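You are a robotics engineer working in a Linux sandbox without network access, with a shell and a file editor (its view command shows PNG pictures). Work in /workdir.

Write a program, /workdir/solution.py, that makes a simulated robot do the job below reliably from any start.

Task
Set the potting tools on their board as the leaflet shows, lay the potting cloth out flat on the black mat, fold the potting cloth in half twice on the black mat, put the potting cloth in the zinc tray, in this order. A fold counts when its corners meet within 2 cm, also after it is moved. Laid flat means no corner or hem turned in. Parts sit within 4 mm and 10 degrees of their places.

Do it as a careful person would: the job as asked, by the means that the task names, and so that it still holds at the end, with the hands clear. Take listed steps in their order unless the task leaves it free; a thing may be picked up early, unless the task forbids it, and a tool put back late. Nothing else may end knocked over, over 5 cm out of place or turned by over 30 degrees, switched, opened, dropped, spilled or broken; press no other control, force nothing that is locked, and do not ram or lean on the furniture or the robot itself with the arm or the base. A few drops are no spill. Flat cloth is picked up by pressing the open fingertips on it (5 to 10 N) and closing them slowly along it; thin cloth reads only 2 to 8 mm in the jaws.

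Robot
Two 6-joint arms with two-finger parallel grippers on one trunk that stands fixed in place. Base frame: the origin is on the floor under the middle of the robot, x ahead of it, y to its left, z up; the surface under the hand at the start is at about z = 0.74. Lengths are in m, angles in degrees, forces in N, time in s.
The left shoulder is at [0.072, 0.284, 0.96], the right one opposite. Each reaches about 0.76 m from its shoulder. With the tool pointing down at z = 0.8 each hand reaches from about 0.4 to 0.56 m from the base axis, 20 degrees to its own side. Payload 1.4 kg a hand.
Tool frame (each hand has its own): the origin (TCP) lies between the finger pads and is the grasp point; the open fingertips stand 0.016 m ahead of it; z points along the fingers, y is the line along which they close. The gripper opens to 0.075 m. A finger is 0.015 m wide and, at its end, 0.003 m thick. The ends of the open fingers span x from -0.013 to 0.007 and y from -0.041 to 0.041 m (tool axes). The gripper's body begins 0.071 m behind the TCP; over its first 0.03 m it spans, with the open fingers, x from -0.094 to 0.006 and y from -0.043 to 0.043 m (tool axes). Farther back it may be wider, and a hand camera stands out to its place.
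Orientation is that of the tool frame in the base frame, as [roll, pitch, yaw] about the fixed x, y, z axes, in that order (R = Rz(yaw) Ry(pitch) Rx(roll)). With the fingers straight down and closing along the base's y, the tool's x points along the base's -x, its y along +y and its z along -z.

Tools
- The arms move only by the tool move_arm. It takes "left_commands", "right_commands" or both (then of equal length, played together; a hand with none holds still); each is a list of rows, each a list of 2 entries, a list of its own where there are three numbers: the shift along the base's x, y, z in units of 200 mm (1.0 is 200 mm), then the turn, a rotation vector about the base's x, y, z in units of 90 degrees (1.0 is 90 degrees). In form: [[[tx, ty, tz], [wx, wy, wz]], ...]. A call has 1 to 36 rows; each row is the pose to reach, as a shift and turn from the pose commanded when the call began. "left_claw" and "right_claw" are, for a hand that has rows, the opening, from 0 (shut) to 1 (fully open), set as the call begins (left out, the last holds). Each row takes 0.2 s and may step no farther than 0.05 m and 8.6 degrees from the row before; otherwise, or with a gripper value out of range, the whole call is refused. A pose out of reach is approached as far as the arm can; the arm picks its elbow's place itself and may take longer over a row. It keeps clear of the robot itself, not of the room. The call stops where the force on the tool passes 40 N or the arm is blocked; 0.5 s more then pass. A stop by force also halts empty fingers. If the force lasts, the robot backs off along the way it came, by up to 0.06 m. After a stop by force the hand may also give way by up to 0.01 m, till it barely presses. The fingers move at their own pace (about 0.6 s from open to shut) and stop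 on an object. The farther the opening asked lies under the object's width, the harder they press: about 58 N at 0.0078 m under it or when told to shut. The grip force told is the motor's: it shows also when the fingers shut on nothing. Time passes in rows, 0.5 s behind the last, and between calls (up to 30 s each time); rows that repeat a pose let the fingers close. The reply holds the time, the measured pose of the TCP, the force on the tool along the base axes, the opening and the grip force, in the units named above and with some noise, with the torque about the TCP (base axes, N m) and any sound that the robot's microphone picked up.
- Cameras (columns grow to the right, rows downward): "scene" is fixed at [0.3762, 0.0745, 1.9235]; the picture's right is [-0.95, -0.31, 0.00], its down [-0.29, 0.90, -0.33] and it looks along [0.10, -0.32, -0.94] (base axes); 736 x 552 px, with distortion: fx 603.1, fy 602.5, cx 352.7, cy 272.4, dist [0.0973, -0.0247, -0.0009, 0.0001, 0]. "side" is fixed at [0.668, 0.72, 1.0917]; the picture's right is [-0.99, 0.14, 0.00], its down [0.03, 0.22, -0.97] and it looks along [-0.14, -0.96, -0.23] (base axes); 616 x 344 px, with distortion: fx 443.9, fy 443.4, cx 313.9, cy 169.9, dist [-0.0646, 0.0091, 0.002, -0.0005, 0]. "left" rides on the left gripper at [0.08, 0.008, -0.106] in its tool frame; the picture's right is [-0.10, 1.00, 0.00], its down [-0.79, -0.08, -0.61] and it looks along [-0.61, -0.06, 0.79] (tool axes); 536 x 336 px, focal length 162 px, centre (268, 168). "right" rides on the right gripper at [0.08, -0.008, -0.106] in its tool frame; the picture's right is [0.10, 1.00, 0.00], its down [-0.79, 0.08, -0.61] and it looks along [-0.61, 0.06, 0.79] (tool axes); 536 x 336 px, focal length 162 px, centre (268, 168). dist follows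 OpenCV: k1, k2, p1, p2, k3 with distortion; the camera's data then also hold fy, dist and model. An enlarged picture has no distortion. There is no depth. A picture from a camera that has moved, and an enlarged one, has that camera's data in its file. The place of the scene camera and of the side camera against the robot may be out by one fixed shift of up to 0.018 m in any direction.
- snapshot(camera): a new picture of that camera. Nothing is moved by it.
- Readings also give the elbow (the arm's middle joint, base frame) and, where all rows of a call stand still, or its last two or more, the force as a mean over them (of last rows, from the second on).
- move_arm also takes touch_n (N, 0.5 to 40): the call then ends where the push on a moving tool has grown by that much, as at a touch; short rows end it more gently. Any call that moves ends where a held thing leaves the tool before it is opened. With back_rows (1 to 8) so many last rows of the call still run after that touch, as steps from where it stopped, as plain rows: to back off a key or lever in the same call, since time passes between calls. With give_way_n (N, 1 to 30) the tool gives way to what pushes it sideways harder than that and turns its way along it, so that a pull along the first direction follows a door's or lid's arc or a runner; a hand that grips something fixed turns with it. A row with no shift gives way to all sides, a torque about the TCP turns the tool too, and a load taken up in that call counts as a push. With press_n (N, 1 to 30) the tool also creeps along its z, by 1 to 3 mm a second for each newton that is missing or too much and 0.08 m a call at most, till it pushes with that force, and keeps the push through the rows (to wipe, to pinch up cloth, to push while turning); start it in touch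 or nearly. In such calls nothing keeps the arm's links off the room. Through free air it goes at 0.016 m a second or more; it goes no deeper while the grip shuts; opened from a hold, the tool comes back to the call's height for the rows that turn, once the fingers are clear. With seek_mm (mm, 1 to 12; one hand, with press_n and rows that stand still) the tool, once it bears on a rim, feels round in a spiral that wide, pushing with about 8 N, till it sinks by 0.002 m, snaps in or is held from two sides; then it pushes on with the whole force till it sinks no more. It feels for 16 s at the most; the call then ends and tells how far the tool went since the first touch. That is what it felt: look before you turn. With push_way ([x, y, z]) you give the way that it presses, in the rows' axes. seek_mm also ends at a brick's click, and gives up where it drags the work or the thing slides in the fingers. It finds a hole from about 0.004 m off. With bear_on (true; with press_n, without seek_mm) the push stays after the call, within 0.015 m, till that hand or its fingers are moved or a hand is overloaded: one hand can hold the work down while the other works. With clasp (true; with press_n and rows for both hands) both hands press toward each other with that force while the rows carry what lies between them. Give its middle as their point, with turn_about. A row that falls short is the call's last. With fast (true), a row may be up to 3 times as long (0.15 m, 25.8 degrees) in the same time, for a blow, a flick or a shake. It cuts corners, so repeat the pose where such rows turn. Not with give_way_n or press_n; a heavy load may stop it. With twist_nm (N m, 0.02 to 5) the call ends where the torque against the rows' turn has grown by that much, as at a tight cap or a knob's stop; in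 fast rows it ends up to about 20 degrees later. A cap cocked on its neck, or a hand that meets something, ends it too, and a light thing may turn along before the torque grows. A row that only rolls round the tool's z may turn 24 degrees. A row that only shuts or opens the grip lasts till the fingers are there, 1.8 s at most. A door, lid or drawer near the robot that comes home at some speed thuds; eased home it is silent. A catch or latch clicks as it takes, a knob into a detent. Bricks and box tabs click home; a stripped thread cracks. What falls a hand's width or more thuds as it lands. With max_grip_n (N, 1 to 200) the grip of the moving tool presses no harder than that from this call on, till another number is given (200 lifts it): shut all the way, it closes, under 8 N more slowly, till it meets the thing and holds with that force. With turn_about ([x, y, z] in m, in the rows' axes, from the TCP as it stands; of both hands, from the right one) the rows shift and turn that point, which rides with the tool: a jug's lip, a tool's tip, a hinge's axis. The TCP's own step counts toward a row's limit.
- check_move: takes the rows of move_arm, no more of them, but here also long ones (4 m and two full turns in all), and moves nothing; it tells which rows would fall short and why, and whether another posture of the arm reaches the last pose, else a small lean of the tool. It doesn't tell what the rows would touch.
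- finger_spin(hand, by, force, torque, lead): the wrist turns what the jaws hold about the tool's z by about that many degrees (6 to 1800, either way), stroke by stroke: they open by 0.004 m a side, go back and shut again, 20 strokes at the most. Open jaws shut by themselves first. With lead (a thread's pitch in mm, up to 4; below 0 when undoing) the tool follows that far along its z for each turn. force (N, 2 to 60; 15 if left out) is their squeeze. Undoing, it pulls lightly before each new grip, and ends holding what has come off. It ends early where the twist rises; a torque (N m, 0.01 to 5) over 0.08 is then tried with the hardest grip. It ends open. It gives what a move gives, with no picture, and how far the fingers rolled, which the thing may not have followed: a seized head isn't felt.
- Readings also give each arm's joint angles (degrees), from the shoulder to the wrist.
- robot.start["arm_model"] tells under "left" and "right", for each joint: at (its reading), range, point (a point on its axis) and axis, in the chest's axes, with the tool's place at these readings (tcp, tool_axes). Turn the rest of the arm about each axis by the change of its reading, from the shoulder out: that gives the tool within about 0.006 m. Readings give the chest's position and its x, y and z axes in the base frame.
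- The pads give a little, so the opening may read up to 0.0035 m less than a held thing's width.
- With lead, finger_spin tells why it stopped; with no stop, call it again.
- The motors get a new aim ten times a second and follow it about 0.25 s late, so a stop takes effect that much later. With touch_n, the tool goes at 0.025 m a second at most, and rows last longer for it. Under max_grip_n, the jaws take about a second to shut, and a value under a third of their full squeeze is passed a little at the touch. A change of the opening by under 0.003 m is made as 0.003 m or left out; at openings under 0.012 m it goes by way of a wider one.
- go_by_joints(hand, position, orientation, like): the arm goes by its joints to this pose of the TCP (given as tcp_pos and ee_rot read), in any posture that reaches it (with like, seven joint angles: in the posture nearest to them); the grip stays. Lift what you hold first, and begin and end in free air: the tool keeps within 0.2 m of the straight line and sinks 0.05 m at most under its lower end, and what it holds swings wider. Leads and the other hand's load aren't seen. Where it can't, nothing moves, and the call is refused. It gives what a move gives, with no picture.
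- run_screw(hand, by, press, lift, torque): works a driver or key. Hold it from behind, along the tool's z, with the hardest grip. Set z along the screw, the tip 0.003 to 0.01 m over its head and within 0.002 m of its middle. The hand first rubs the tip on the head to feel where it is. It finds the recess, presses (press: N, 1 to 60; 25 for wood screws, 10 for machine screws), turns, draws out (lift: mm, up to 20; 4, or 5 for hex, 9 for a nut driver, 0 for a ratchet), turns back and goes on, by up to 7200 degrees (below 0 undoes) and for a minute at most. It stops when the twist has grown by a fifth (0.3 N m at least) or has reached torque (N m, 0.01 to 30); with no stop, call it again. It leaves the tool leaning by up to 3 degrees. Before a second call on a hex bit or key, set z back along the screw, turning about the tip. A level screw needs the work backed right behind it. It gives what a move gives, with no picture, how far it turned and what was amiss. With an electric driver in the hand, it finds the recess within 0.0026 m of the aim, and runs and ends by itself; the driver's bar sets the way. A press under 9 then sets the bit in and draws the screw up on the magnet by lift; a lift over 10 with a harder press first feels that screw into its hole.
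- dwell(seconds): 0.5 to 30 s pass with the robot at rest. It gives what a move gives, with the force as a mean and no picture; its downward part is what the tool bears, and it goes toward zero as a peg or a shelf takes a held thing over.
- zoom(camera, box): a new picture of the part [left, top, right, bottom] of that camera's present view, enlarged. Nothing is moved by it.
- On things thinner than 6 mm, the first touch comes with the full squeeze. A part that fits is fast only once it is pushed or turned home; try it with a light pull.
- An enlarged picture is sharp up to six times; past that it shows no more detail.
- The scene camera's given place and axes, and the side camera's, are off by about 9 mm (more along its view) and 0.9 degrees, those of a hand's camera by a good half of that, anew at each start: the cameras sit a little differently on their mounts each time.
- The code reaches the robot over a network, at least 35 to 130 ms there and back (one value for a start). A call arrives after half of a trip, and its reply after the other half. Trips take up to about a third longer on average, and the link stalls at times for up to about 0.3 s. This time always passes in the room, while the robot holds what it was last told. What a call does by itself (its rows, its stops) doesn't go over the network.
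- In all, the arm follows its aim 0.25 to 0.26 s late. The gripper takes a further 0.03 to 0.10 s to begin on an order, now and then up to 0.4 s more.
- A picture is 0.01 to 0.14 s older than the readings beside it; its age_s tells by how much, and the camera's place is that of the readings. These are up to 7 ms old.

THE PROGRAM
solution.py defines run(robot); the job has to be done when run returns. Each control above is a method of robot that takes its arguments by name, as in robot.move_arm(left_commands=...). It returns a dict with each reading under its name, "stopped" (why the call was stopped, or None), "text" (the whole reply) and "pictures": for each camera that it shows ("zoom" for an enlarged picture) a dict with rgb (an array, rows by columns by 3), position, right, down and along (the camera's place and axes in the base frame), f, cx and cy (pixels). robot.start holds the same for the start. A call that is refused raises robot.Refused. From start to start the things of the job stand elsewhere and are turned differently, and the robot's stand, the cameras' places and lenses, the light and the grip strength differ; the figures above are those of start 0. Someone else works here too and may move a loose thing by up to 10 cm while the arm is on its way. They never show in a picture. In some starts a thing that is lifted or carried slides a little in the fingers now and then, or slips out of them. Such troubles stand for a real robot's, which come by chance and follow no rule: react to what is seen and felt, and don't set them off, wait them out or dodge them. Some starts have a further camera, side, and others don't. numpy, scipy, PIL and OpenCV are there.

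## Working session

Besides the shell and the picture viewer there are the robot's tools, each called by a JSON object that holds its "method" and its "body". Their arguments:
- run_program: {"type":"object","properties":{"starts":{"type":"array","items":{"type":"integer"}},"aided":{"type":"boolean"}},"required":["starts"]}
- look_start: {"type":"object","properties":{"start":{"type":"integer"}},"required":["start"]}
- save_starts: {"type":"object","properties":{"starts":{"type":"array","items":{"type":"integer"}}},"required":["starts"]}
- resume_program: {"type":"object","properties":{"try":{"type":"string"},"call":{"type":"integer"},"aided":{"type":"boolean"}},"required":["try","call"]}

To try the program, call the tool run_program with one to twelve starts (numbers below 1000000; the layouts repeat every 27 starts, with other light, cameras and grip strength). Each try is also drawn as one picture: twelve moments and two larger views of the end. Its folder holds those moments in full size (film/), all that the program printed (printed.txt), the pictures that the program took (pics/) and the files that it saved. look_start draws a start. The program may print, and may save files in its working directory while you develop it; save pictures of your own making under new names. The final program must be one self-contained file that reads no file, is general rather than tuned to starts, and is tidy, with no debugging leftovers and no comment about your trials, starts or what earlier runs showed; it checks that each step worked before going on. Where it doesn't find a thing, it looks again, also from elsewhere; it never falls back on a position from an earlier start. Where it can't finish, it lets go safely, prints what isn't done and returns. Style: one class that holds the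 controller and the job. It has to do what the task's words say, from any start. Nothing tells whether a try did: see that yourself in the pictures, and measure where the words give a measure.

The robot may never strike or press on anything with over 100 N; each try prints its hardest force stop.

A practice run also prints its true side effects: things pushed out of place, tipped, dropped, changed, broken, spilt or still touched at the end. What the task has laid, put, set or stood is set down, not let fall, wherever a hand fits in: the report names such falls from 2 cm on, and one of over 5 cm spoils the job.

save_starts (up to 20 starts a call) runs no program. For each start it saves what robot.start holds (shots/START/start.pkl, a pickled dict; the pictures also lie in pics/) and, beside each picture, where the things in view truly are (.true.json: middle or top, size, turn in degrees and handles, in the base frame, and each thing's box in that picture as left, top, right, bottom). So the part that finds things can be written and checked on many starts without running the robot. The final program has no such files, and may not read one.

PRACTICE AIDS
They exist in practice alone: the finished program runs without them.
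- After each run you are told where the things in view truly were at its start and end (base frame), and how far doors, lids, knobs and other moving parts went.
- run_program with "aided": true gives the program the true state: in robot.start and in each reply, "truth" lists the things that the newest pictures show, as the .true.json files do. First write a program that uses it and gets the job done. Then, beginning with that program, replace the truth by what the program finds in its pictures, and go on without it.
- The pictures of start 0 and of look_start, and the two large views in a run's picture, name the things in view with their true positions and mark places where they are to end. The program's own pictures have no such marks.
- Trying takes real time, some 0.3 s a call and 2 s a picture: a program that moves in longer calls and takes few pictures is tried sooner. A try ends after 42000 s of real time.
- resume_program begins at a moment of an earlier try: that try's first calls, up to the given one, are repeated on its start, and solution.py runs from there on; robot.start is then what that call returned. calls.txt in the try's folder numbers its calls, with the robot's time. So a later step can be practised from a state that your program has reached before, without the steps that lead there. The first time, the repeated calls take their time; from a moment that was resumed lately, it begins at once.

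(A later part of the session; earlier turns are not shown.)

View /workdir/tmp/m.png

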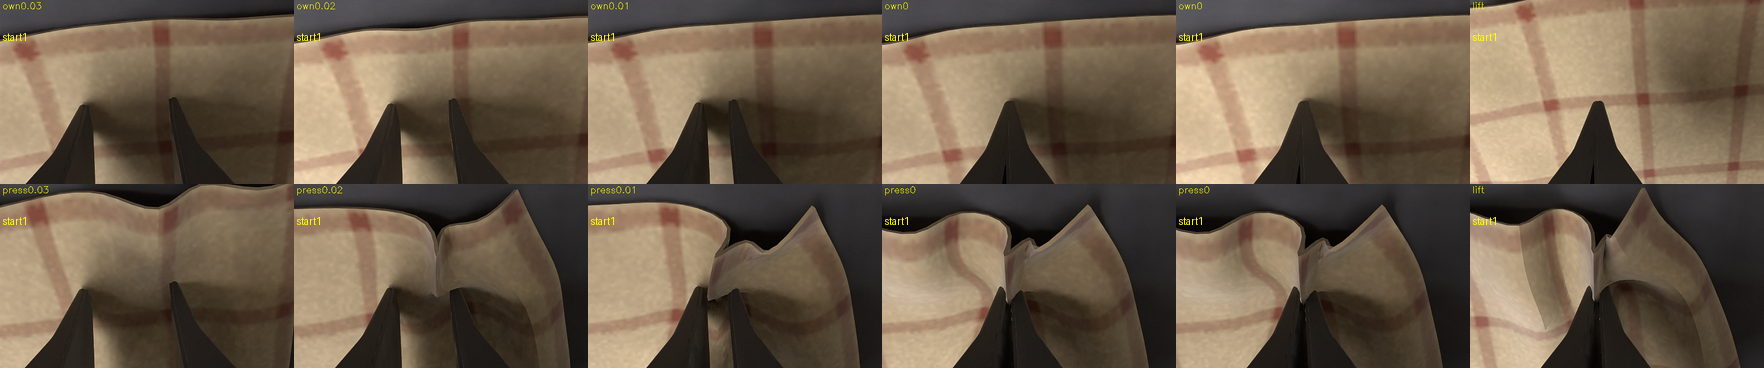

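```bash
cd /workdir && python3 - <<'E'
p='/workdir/src/p_cloth.py';s=open(p).read()
a=s.index("    def bear_down(self");s=s[:a]+'''    def work_jaws(self, hands, gap, rows, **options):
        """Sets the opening while the arms keep their aim."""
        call = {}
        for h in hands:
            call[h + "_commands"], call[h + "_claw"] = [[[0, 0, 0], [0, 0, 0]]] * rows, min(1.0, gap / FULL_GAP)
        self.reading = self.robot.move_arm(**call, **options)
        if "press_n" in options or self.reading["stopped"]:
            for h in hands:
                q = self.motor_angles(h)
                lead = push_offset(h, q, -(options.get("press_n", 0) + 3) * UP) if "press_n" in options else 0
                self.aim[h], self.aim_lost[h] = q + lead, True

    def pinch(self, hand, T, gap, press=7, grip=45, rows=3, steps=(0,)):
        """Presses the open fingertips on the cloth, shuts them and lifts a little; tells whether they hold cloth."""
        self.travel(hand, self.angles_for(hand, shifted(T, 0.07 * UP))[0], gap, still=0)
        self.follow({hand: [shifted(T, 0.006 * UP)]}, 0.03)
        self.settle(hand, shifted(T, 0.006 * UP), 0.002, 1)
        self.follow({hand: [shifted(T, 0.001 * UP)]}, 0.005, free=False, still=0)
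        pressing = {"press_n": press, "push_way": [0, 0, -1]}
        self.work_jaws([hand], gap, 3, **pressing)
        self.pressed = self.tip(hand);self.force=self.reading[hand+'_ft_force'][2]
        for s in steps:
            self.work_jaws([hand], s * gap, rows, max_grip_n=grip, **pressing)
        self.shut = self.tip(hand)
        self.follow({hand: [shifted(self.where(hand), 0.04 * UP)]}, 0.02)
        return self.gap(hand) > 0.0008

    def let_go(self, hands, gap=0.045):
        self.work_jaws(hands, gap, 2)
        self.follow({h: [shifted(self.where(h), 0.07 * UP)] for h in hands}, 0.025, still=0)
'''
open(p,'w').write(s)
E
cat > exp/c6.py <<'E'
def run(robot):
    j=restore(robot);h='left'
    C=top(j,'start',keep=False)
    tests=[(.03,7,45,3,(0,)),(.02,7,45,3,(0,)),(.03,5,200,3,(0,)),(.025,5,200,1,(.5,0)),(.03,7,6,3,(0,)),(.03,10,45,3,(0,)),(.025,3,45,3,(0,)),(.015,7,45,3,(0,))]
    for i,(g,f,grip,rows,steps) in enumerate(tests):
        p=np.array([.33+.03*i,.17 if i%2 else .2])
        T,c=j.pinch_pose(h,p,0.,g,.1);t=j.reading['clock'];ok=j.pinch(h,T,g,f,grip,rows,steps)
        log(h,(g,f,grip,steps),'lean',round(np.degrees(np.arccos(-T[2,2]))),ok,j.gap(h),(j.pressed-apply(T,FINGERTIP))*1e3,(j.shut-apply(T,FINGERTIP))*1e3,j.force,(j.tip(h)-j.shut)*1e3,round(j.reading['clock']-t,1))
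        frame(j.picture(h,[188,90,348,190]).rgb,str((g,f,grip)))
        j.follow({h:[shifted(T,.004*UP)]},.015,free=False,still=0);j.let_go([h],g)
    j.park();top(j,'end')
E
./mk.sh clib c6
```

```text
(no output)
```

{"method": "resume_program", "body": {"try": "015_start1", "call": 99, "aided": true}}

```text
start 1: the program ran to its end; ended at 354 s after 94 calls; force stops 0; side effects: none; picture: runs/019_start1/film.png
truly, at the start (base frame, m): tool board middle [0.442, 0.427, 0.751], turned -147.0 degrees; red mini spade middle [0.462, -0.362, 0.753], turned -13.0 degrees; yellow mini rake middle [0.497, -0.204, 0.754], turned -13.0 degrees; blue mini brush middle [0.448, -0.414, 0.753], turned -13.0 degrees; purple mini dibber middle [0.484, -0.256, 0.753], turned -13.0 degrees; white mini fork middle [0.474, -0.309, 0.753], turned -13.0 degrees; squeeze bottle middle [0.593, -0.374, 0.807], turned -103.0 degrees; air blower middle [0.576, -0.446, 0.8], turned -103.0 degrees; sealed powder tub middle [0.609, -0.302, 0.767], turned -103.0 degrees; twine spool middle [0.625, -0.23, 0.769], turned -103.0 degrees; potting cloth middle [0.44, 0.089, 0.764], its own corners [[0.339, 0.162, 0.743], [0.428, 0.092, 0.743], [0.546, 0.012, 0.743], [0.366, 0.131, 0.77]], 20% lying open; black mat top [0.436, 0.1, 0.742], turned -90.0 degrees; kit tray top [0.518, -0.319, 0.744], turned -103.0 degrees; zinc tray middle [0.518, -0.319, 0.748], turned -103.0 degrees
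truly, at the end (base frame, m): tool board middle [0.442, 0.427, 0.751], turned -147.0 degrees; red mini spade middle [0.462, -0.362, 0.753], turned -13.0 degrees; yellow mini rake middle [0.497, -0.204, 0.754], turned -13.0 degrees; blue mini brush middle [0.448, -0.414, 0.753], turned -13.0 degrees; purple mini dibber middle [0.484, -0.256, 0.753], turned -13.0 degrees; white mini fork middle [0.474, -0.309, 0.753], turned -13.0 degrees; squeeze bottle middle [0.593, -0.374, 0.807], turned -103.0 degrees; air blower middle [0.576, -0.446, 0.8], turned -103.0 degrees; sealed powder tub middle [0.609, -0.302, 0.767], turned -103.0 degrees; twine spool middle [0.625, -0.23, 0.769], turned -103.0 degrees; potting cloth middle [0.43, 0.057, 0.745], its own corners [[0.621, 0.217, 0.743], [0.383, 0.228, 0.745], [0.283, -0.1, 0.743], [0.54, -0.123, 0.743]], 77% lying open; black mat top [0.436, 0.1, 0.742], turned -90.0 degrees; kit tray top [0.518, -0.319, 0.744], turned -103.0 degrees
```

```bash
cd /workdir; python3 fm.py 5 .55; sed -n 100,120p runs/019_start1/calls.txt | tr '\n' ';'
```

```text
== 019_start1
restored /workdir/runs/015_start1/ck_99.pkl 0.0006242640687119006
start corners [[0.588, 0.228, 0.743], [0.29, 0.208, 0.745], [0.277, -0.136, 0.741], [0.543, -0.12, 0.743]] 0.84 0.762 t 203.7 n 101
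left (0.03, 7, 45, (0,)) lean 0 False 0.0006 [0.06  2.502 3.08 ] [-0.508  2.531  2.973] 7.3 [15.805 -8.698 41.05 ] 18.5
left (0.02, 7, 45, (0,)) lean 0 False 0.0 [4.173 1.315 2.168] [1.916 2.239 2.018] 7.7 [ 6.21  -3.311 39.345] 13.7
left (0.03, 5, 200, (0,)) lean 0 False 0.0008 [0.323 6.449 2.688] [-0.667  6.342  2.433] 4.7 [ 9.188 -3.454 38.637] 13.4
   [stop] 142 stopped in row 4 (left hand): the held thing left the tool; the comman
left (0.025, 5, 200, (0.5, 0)) lean 0 False 0.0 [1.909 0.995 2.109] [-1.625  2.41   1.964] 7.1 [ 7.001 -3.041 45.983] 9.7
left (0.03, 7, 6, (0,)) lean 0 True 0.0028 [-0.211  1.328  1.839] [-1.3    2.731  1.144] 4.8 [14.044 -4.532 42.217] 11.0
left (0.03, 10, 45, (0,)) lean 0 False 0.0 [0.091 3.979 1.614] [-1.279  5.343  0.463] 6.1 [19.846 -9.39  40.852] 13.6
left (0.025, 3, 45, (0,)) lean 0 False 0.0 [-0.459  5.814  1.251] [-0.753  5.647  0.971] 3.7 [ 7.428 -2.367 39.19 ] 11.0
left (0.015, 7, 45, (0,)) lean 0 False 0.0 [ 6.771 -2.587  0.323] [10.43  -3.814 -1.151] 2.3 [18.47  -6.787 41.591] 14.3
end corners [[0.621, 0.217, 0.743], [0.383, 0.228, 0.745], [0.283, -0.1, 0.743], [0.54, -0.123, 0.743]] 0.77 0.773 t 353.5 n 193

100 203.9 s snapshot;101 204.1 s zoom;102 210.1 s move_arm;103 211.6 s move_arm;104 212.6 s move_arm;105 213.5 s move_arm;106 214.8 s move_arm;107 220.8 s move_arm;108 222.2 s move_arm;109 222.4 s zoom;110 223.9 s move_arm;111 229.7 s move_arm;112 231.0 s move_arm;113 232.4 s move_arm;114 233.8 s move_arm;115 234.9 s move_arm;116 235.9 s move_arm;117 237.2 s move_arm;118 243.2 s move_arm;119 244.7 s move_arm;120 244.9 s zoom;
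```

View /workdir/tmp/m.png

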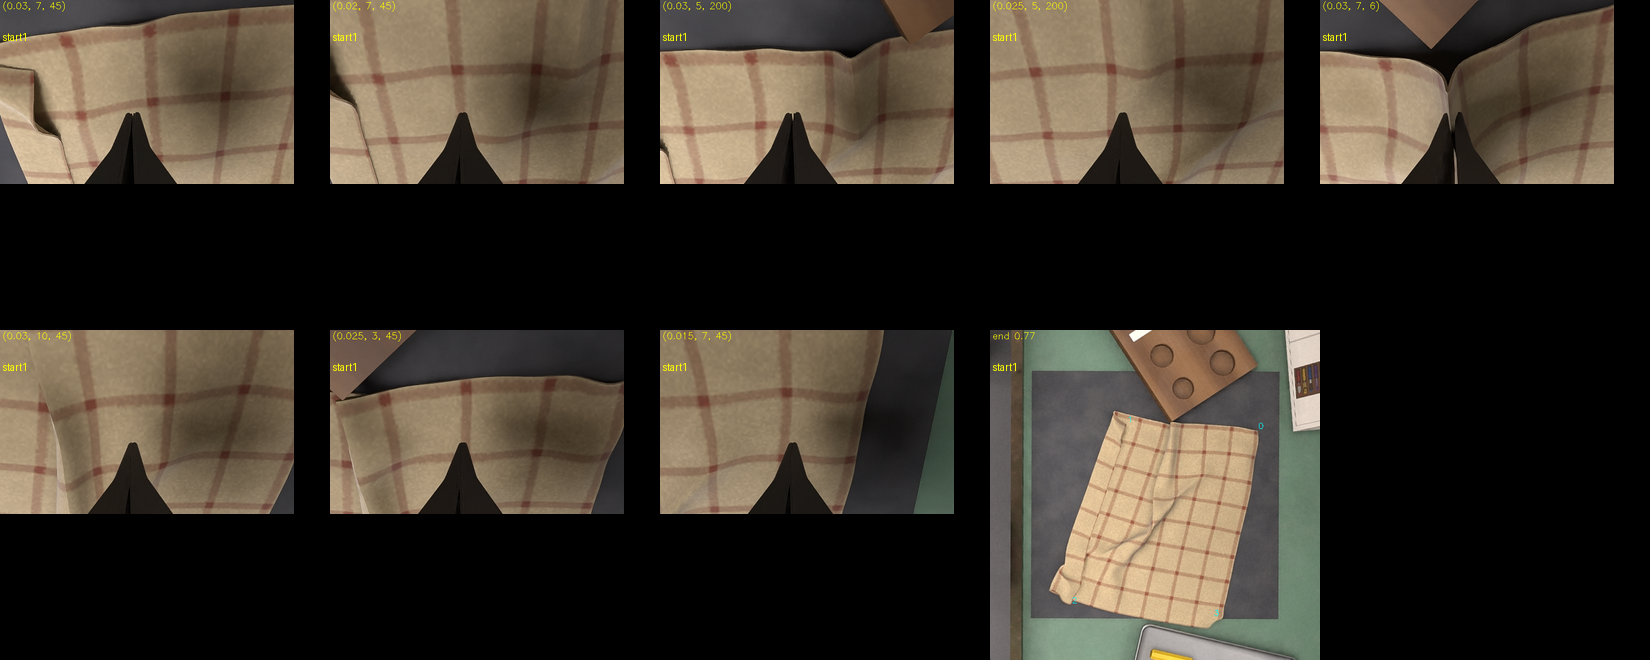

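```bash
cd /workdir
cat > t13.py <<'E'
exec(open('dev.py').read())
im=np.array(Image.open('runs/015_start1/f_005.png'));c=NS(rgb=im);develop(c,colour_gain(im))
red=c.tones[...,0];warm=c.tones[...,0]-c.tones[...,1]
print('row',np.round(red[200,120:470:2],2).tolist())
print('col',np.round(red[165:545:2,230],2).tolist())
print('warm',np.round(warm[200,100:480:8],2).tolist())
montage([im,np.dstack([np.clip(red*400,0,255)]*3).astype(np.uint8),np.dstack([np.clip(warm*300+50,0,255)]*3).astype(np.uint8)],'tmp/m.png',3)
E
python3 t13.py
```

```text
row [0.019999999552965164, 0.009999999776482582, 0.029999999329447746, 0.10000000149011612, 0.10000000149011612, 0.12999999523162842, 0.12999999523162842, 0.11999999731779099, 0.11999999731779099, 0.12999999523162842, 0.12999999523162842, 0.11999999731779099, 0.12999999523162842, 0.12999999523162842, 0.12999999523162842, 0.12999999523162842, 0.14000000059604645, 0.18000000715255737, 0.15000000596046448, 0.14000000059604645, 0.12999999523162842, 0.11999999731779099, 0.11999999731779099, 0.12999999523162842, 0.12999999523162842, 0.12999999523162842, 0.12999999523162842, 0.1599999964237213, 0.20999999344348907, 0.20999999344348907, 0.20000000298023224, 0.1599999964237213, 0.14000000059604645, 0.14000000059604645, 0.12999999523162842, 0.12999999523162842, 0.12999999523162842, 0.11999999731779099, 0.12999999523162842, 0.11999999731779099, 0.12999999523162842, 0.12999999523162842, 0.12999999523162842, 0.12999999523162842, 0.12999999523162842, 0.12999999523162842, 0.12999999523162842, 0.12999999523162842, 0.12999999523162842, 0.14000000059604645, 0.20000000298023224, 0.20999999344348907, 0.20000000298023224, 0.1599999964237213, 0.12999999523162842, 0.12999999523162842, 0.12999999523162842, 0.11999999731779099, 0.11999999731779099, 0.12999999523162842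, 0.12999999523162842, 0.12999999523162842, 0.12999999523162842, 0.12999999523162842, 0.12999999523162842, 0.12999999523162842, 0.12999999523162842, 0.14000000059604645, 0.14000000059604645, 0.12999999523162842, 0.12999999523162842, 0.11999999731779099, 0.12999999523162842, 0.18000000715255737, 0.2199999988079071, 0.20999999344348907, 0.1599999964237213, 0.12999999523162842, 0.12999999523162842, 0.12999999523162842, 0.14000000059604645, 0.12999999523162842, 0.12999999523162842, 0.11999999731779099, 0.12999999523162842, 0.12999999523162842, 0.12999999523162842, 0.12999999523162842, 0.12999999523162842, 0.12999999523162842, 0.11999999731779099, 0.14000000059604645, 0.12999999523162842, 0.12999999523162842, 0.12999999523162842, 0.14000000059604645, 0.1599999964237213, 0.2199999988079071, 0.2199999988079071, 0.1899999976158142, 0.14000000059604645, 0.12999999523162842, 0.12999999523162842, 0.12999999523162842, 0.11999999731779099, 0.12999999523162842, 0.14000000059604645, 0.14000000059604645, 0.12999999523162842, 0.12999999523162842, 0.12999999523162842, 0.12999999523162842, 0.12999999523162842, 0.12999999523162842, 0.12999999523162842, 0.12999999523162842, 0.12999999523162842, 0.11999999731779099, 0.12999999523162842, 0.17000000178813934, 0.20999999344348907, 0.2199999988079071, 0.20000000298023224, 0.15000000596046448, 0.12999999523162842, 0.12999999523162842, 0.12999999523162842, 0.12999999523162842, 0.12999999523162842, 0.11999999731779099, 0.12999999523162842, 0.12999999523162842, 0.12999999523162842, 0.12999999523162842, 0.12999999523162842, 0.12999999523162842, 0.12999999523162842, 0.12999999523162842, 0.12999999523162842, 0.12999999523162842, 0.12999999523162842, 0.14000000059604645, 0.17000000178813934, 0.2199999988079071, 0.20999999344348907, 0.18000000715255737, 0.14000000059604645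, 0.12999999523162842, 0.12999999523162842, 0.11999999731779099, 0.11999999731779099, 0.12999999523162842, 0.12999999523162842, 0.12999999523162842, 0.12999999523162842, 0.12999999523162842, 0.14000000059604645, 0.12999999523162842, 0.12999999523162842, 0.12999999523162842, 0.12999999523162842, 0.12999999523162842, 0.12999999523162842, 0.12999999523162842, 0.14000000059604645, 0.17000000178813934, 0.20999999344348907, 0.20999999344348907, 0.12999999523162842, 0.09000000357627869, 0.03999999910593033, 0.009999999776482582, 0.009999999776482582, 0.03999999910593033, 0.03999999910593033]
col [0.03999999910593033, 0.10000000149011612, 0.12999999523162842, 0.20000000298023224, 0.2199999988079071, 0.20000000298023224, 0.15000000596046448, 0.12999999523162842, 0.12999999523162842, 0.12999999523162842, 0.12999999523162842, 0.12999999523162842, 0.12999999523162842, 0.12999999523162842, 0.12999999523162842, 0.12999999523162842, 0.12999999523162842, 0.14000000059604645, 0.12999999523162842, 0.12999999523162842, 0.12999999523162842, 0.12999999523162842, 0.12999999523162842, 0.11999999731779099, 0.12999999523162842, 0.15000000596046448, 0.20999999344348907, 0.2199999988079071, 0.20000000298023224, 0.15000000596046448, 0.12999999523162842, 0.12999999523162842, 0.12999999523162842, 0.12999999523162842, 0.12999999523162842, 0.12999999523162842, 0.11999999731779099, 0.11999999731779099, 0.11999999731779099, 0.12999999523162842, 0.11999999731779099, 0.12999999523162842, 0.11999999731779099, 0.11999999731779099, 0.12999999523162842, 0.14000000059604645, 0.14000000059604645, 0.12999999523162842, 0.12999999523162842, 0.18000000715255737, 0.20999999344348907, 0.20000000298023224, 0.17000000178813934, 0.14000000059604645, 0.14000000059604645, 0.12999999523162842, 0.12999999523162842, 0.12999999523162842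, 0.12999999523162842, 0.12999999523162842, 0.12999999523162842, 0.12999999523162842, 0.12999999523162842, 0.12999999523162842, 0.12999999523162842, 0.12999999523162842, 0.12999999523162842, 0.12999999523162842, 0.12999999523162842, 0.12999999523162842, 0.12999999523162842, 0.12999999523162842, 0.1599999964237213, 0.20999999344348907, 0.20999999344348907, 0.1899999976158142, 0.14000000059604645, 0.12999999523162842, 0.11999999731779099, 0.12999999523162842, 0.12999999523162842, 0.11999999731779099, 0.11999999731779099, 0.11999999731779099, 0.12999999523162842, 0.12999999523162842, 0.11999999731779099, 0.12999999523162842, 0.14000000059604645, 0.14000000059604645, 0.12999999523162842, 0.14000000059604645, 0.12999999523162842, 0.12999999523162842, 0.11999999731779099, 0.1599999964237213, 0.20999999344348907, 0.2199999988079071, 0.1599999964237213, 0.12999999523162842, 0.12999999523162842, 0.12999999523162842, 0.12999999523162842, 0.12999999523162842, 0.12999999523162842, 0.12999999523162842, 0.12999999523162842, 0.12999999523162842, 0.12999999523162842, 0.11999999731779099, 0.11999999731779099, 0.12999999523162842, 0.12999999523162842, 0.12999999523162842, 0.12999999523162842, 0.14000000059604645, 0.17000000178813934, 0.17000000178813934, 0.14000000059604645, 0.12999999523162842, 0.12999999523162842, 0.11999999731779099, 0.11999999731779099, 0.12999999523162842, 0.12999999523162842, 0.12999999523162842, 0.12999999523162842, 0.12999999523162842, 0.12999999523162842, 0.14000000059604645, 0.12999999523162842, 0.11999999731779099, 0.11999999731779099, 0.11999999731779099, 0.15000000596046448, 0.20999999344348907, 0.20999999344348907, 0.20000000298023224, 0.15000000596046448, 0.12999999523162842, 0.12999999523162842, 0.11999999731779099, 0.12999999523162842, 0.12999999523162842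, 0.12999999523162842, 0.12999999523162842, 0.12999999523162842, 0.12999999523162842, 0.12999999523162842, 0.11999999731779099, 0.12999999523162842, 0.12999999523162842, 0.12999999523162842, 0.12999999523162842, 0.12999999523162842, 0.12999999523162842, 0.15000000596046448, 0.20999999344348907, 0.2199999988079071, 0.20000000298023224, 0.15000000596046448, 0.14000000059604645, 0.12999999523162842, 0.14000000059604645, 0.14000000059604645, 0.14000000059604645, 0.15000000596046448, 0.15000000596046448, 0.15000000596046448, 0.17000000178813934, 0.17000000178813934, 0.18000000715255737, 0.1899999976158142, 0.1899999976158142, 0.20000000298023224, 0.20000000298023224, 0.20999999344348907, 0.20000000298023224, 0.20999999344348907, 0.23000000417232513, 0.28999999165534973, 0.03999999910593033, -0.14000000059604645, -0.1599999964237213, -0.15000000596046448, -0.15000000596046448, -0.1599999964237213, -0.15000000596046448, -0.15000000596046448, -0.1599999964237213]
warm [-0.0, 0.019999999552965164, 0.009999999776482582, 0.009999999776482582, 0.3199999928474426, 0.3400000035762787, 0.3400000035762787, 0.38999998569488525, 0.3400000035762787, 0.3499999940395355, 0.4399999976158142, 0.3499999940395355, 0.3499999940395355, 0.3499999940395355, 0.3499999940395355, 0.41999998688697815, 0.3400000035762787, 0.3400000035762787, 0.3499999940395355, 0.36000001430511475, 0.3499999940395355, 0.4399999976158142, 0.3400000035762787, 0.3400000035762787, 0.3400000035762787, 0.3499999940395355, 0.36000001430511475, 0.44999998807907104, 0.3499999940395355, 0.3499999940395355, 0.36000001430511475, 0.3499999940395355, 0.3499999940395355, 0.4399999976158142, 0.3499999940395355, 0.36000001430511475, 0.36000001430511475, 0.3499999940395355, 0.4000000059604645, 0.36000001430511475, 0.3499999940395355, 0.36000001430511475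, 0.3499999940395355, 0.3499999940395355, 0.4399999976158142, 0.009999999776482582, -0.0, -0.0]
```

View /workdir/tmp/m.png

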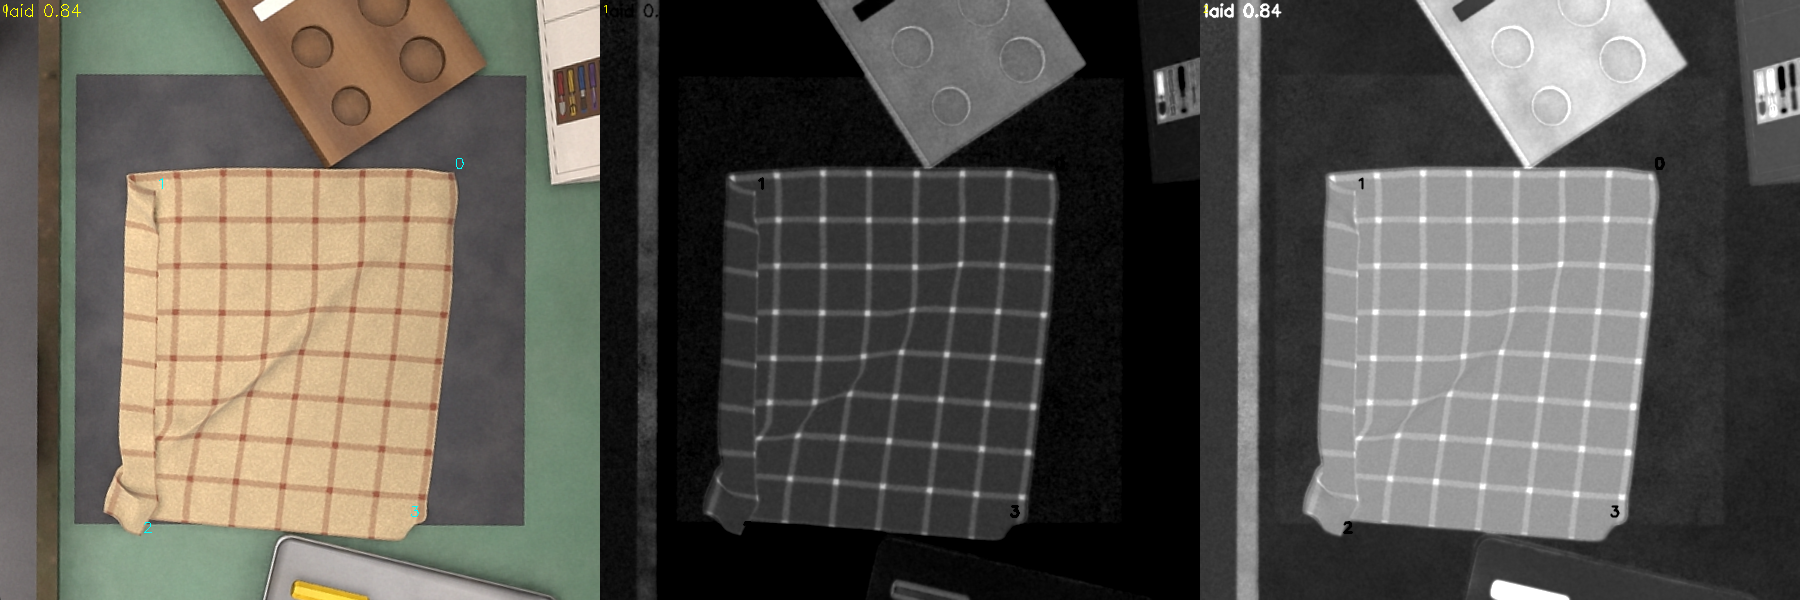

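```bash
cd /workdir && ls && wc -l src/*.py exp/*.py && cat dev.py mk.sh fm.py
```

```text
dev.py
exp
fm.py
kin0.py
mk.sh
pics
runs
shots
solution.py
src
start0
t1.py
t10.py
t11.py
t12.py
t13.py
t2.py
t3.py
t4.py
t5.py
t6.py
t7.py
t8.py
t9.py
tmp
tools_m.py
tr.py
  200 src/a_geom.py
  244 src/b_vision.py
   84 src/c_body.py
   74 src/d_space.py
  279 src/g_arms.py
  122 src/h_plan.py
   45 src/p_cloth.py
   35 exp/base.py
    8 exp/c0.py
    9 exp/c1.py
   16 exp/c2.py
   14 exp/c3.py
   26 exp/c4.py
   19 exp/c5.py
   11 exp/c6.py
   17 exp/c7.py
   26 exp/cal2.py
   16 exp/calib.py
   59 exp/clib.py
   50 exp/devhead.py
   15 exp/fric.py
   33 exp/geo.py
   22 exp/k1.py
 1424 total
import json,glob,sys,os,pickle
from PIL import Image
_src=''.join(open(f).read() for f in sorted(glob.glob('/workdir/src/[a-y]_*.py')));open('/workdir/tmp/_all.py','w').write(_src);exec(compile(_src,'/workdir/tmp/_all.py','exec'))
from tr import *
from tools_m import montage
np.set_printoptions(precision=4,suppress=True,linewidth=160)
def load(png):
    d=json.load(open(png[:-4]+'.json')); d['rgb']=np.array(Image.open(png).convert('RGB')); return camera_of(d)
def save(name,im): Image.fromarray(np.asarray(im).astype(np.uint8)).save(name)
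def ortho(cam,T,x0,x1,y0,y1,res):
    xs=np.arange(x0,x1,res)+res/2; ys=np.arange(y1,y0,-res)-res/2
    X,Y=np.meshgrid(xs,ys); return sample(cam.rgb,project(cam,apply(T,np.stack([X,Y,0*X],-1))))

def last(n=1):
    d=sorted(glob.glob('/workdir/runs/*'));k=sorted(set(os.path.basename(x)[:3] for x in d))[-n]
    return [x for x in d if os.path.basename(x).startswith(k)]
def cam_from(d,gain=None):
    c=NS(**d);develop(c,colour_gain(c.rgb) if gain is None else gain)
    return cover(c,d['covered']) if 'covered' in d else c
def dots(im,px,col=(0,255,255),r=0):
    for u in np.reshape(px,(-1,2)): cv2.circle(im,tuple(np.clip(np.round(u),-9999,9999).astype(int).tolist()),r,col,-1)
#!/bin/bash
cd /workdir; cat src/[a-y]_*.py exp/devhead.py $(for n in "$@"; do echo exp/$n.py; done) > solution.py
import sys,glob,os
from tools_m import montage
d=sorted(glob.glob('/workdir/runs/*'));k=os.path.basename(d[-1])[:3] if len(sys.argv)<4 else sys.argv[3]
ds=[x for x in d if os.path.basename(x).startswith(k)]
cols=int(sys.argv[1]) if len(sys.argv)>1 else 3; sc=float(sys.argv[2]) if len(sys.argv)>2 else .7
F=[];L=[]
for x in ds:
    print('==',x[14:]);print(open(x+'/dev.txt').read()[-(9000//len(ds)):])
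    f=sorted(glob.glob(x+'/f_*.png'));F+=f;L+=['\n\n'+x[18:]]*len(f)
if F: montage(F,'/workdir/tmp/m.png',cols,sc,L)
```

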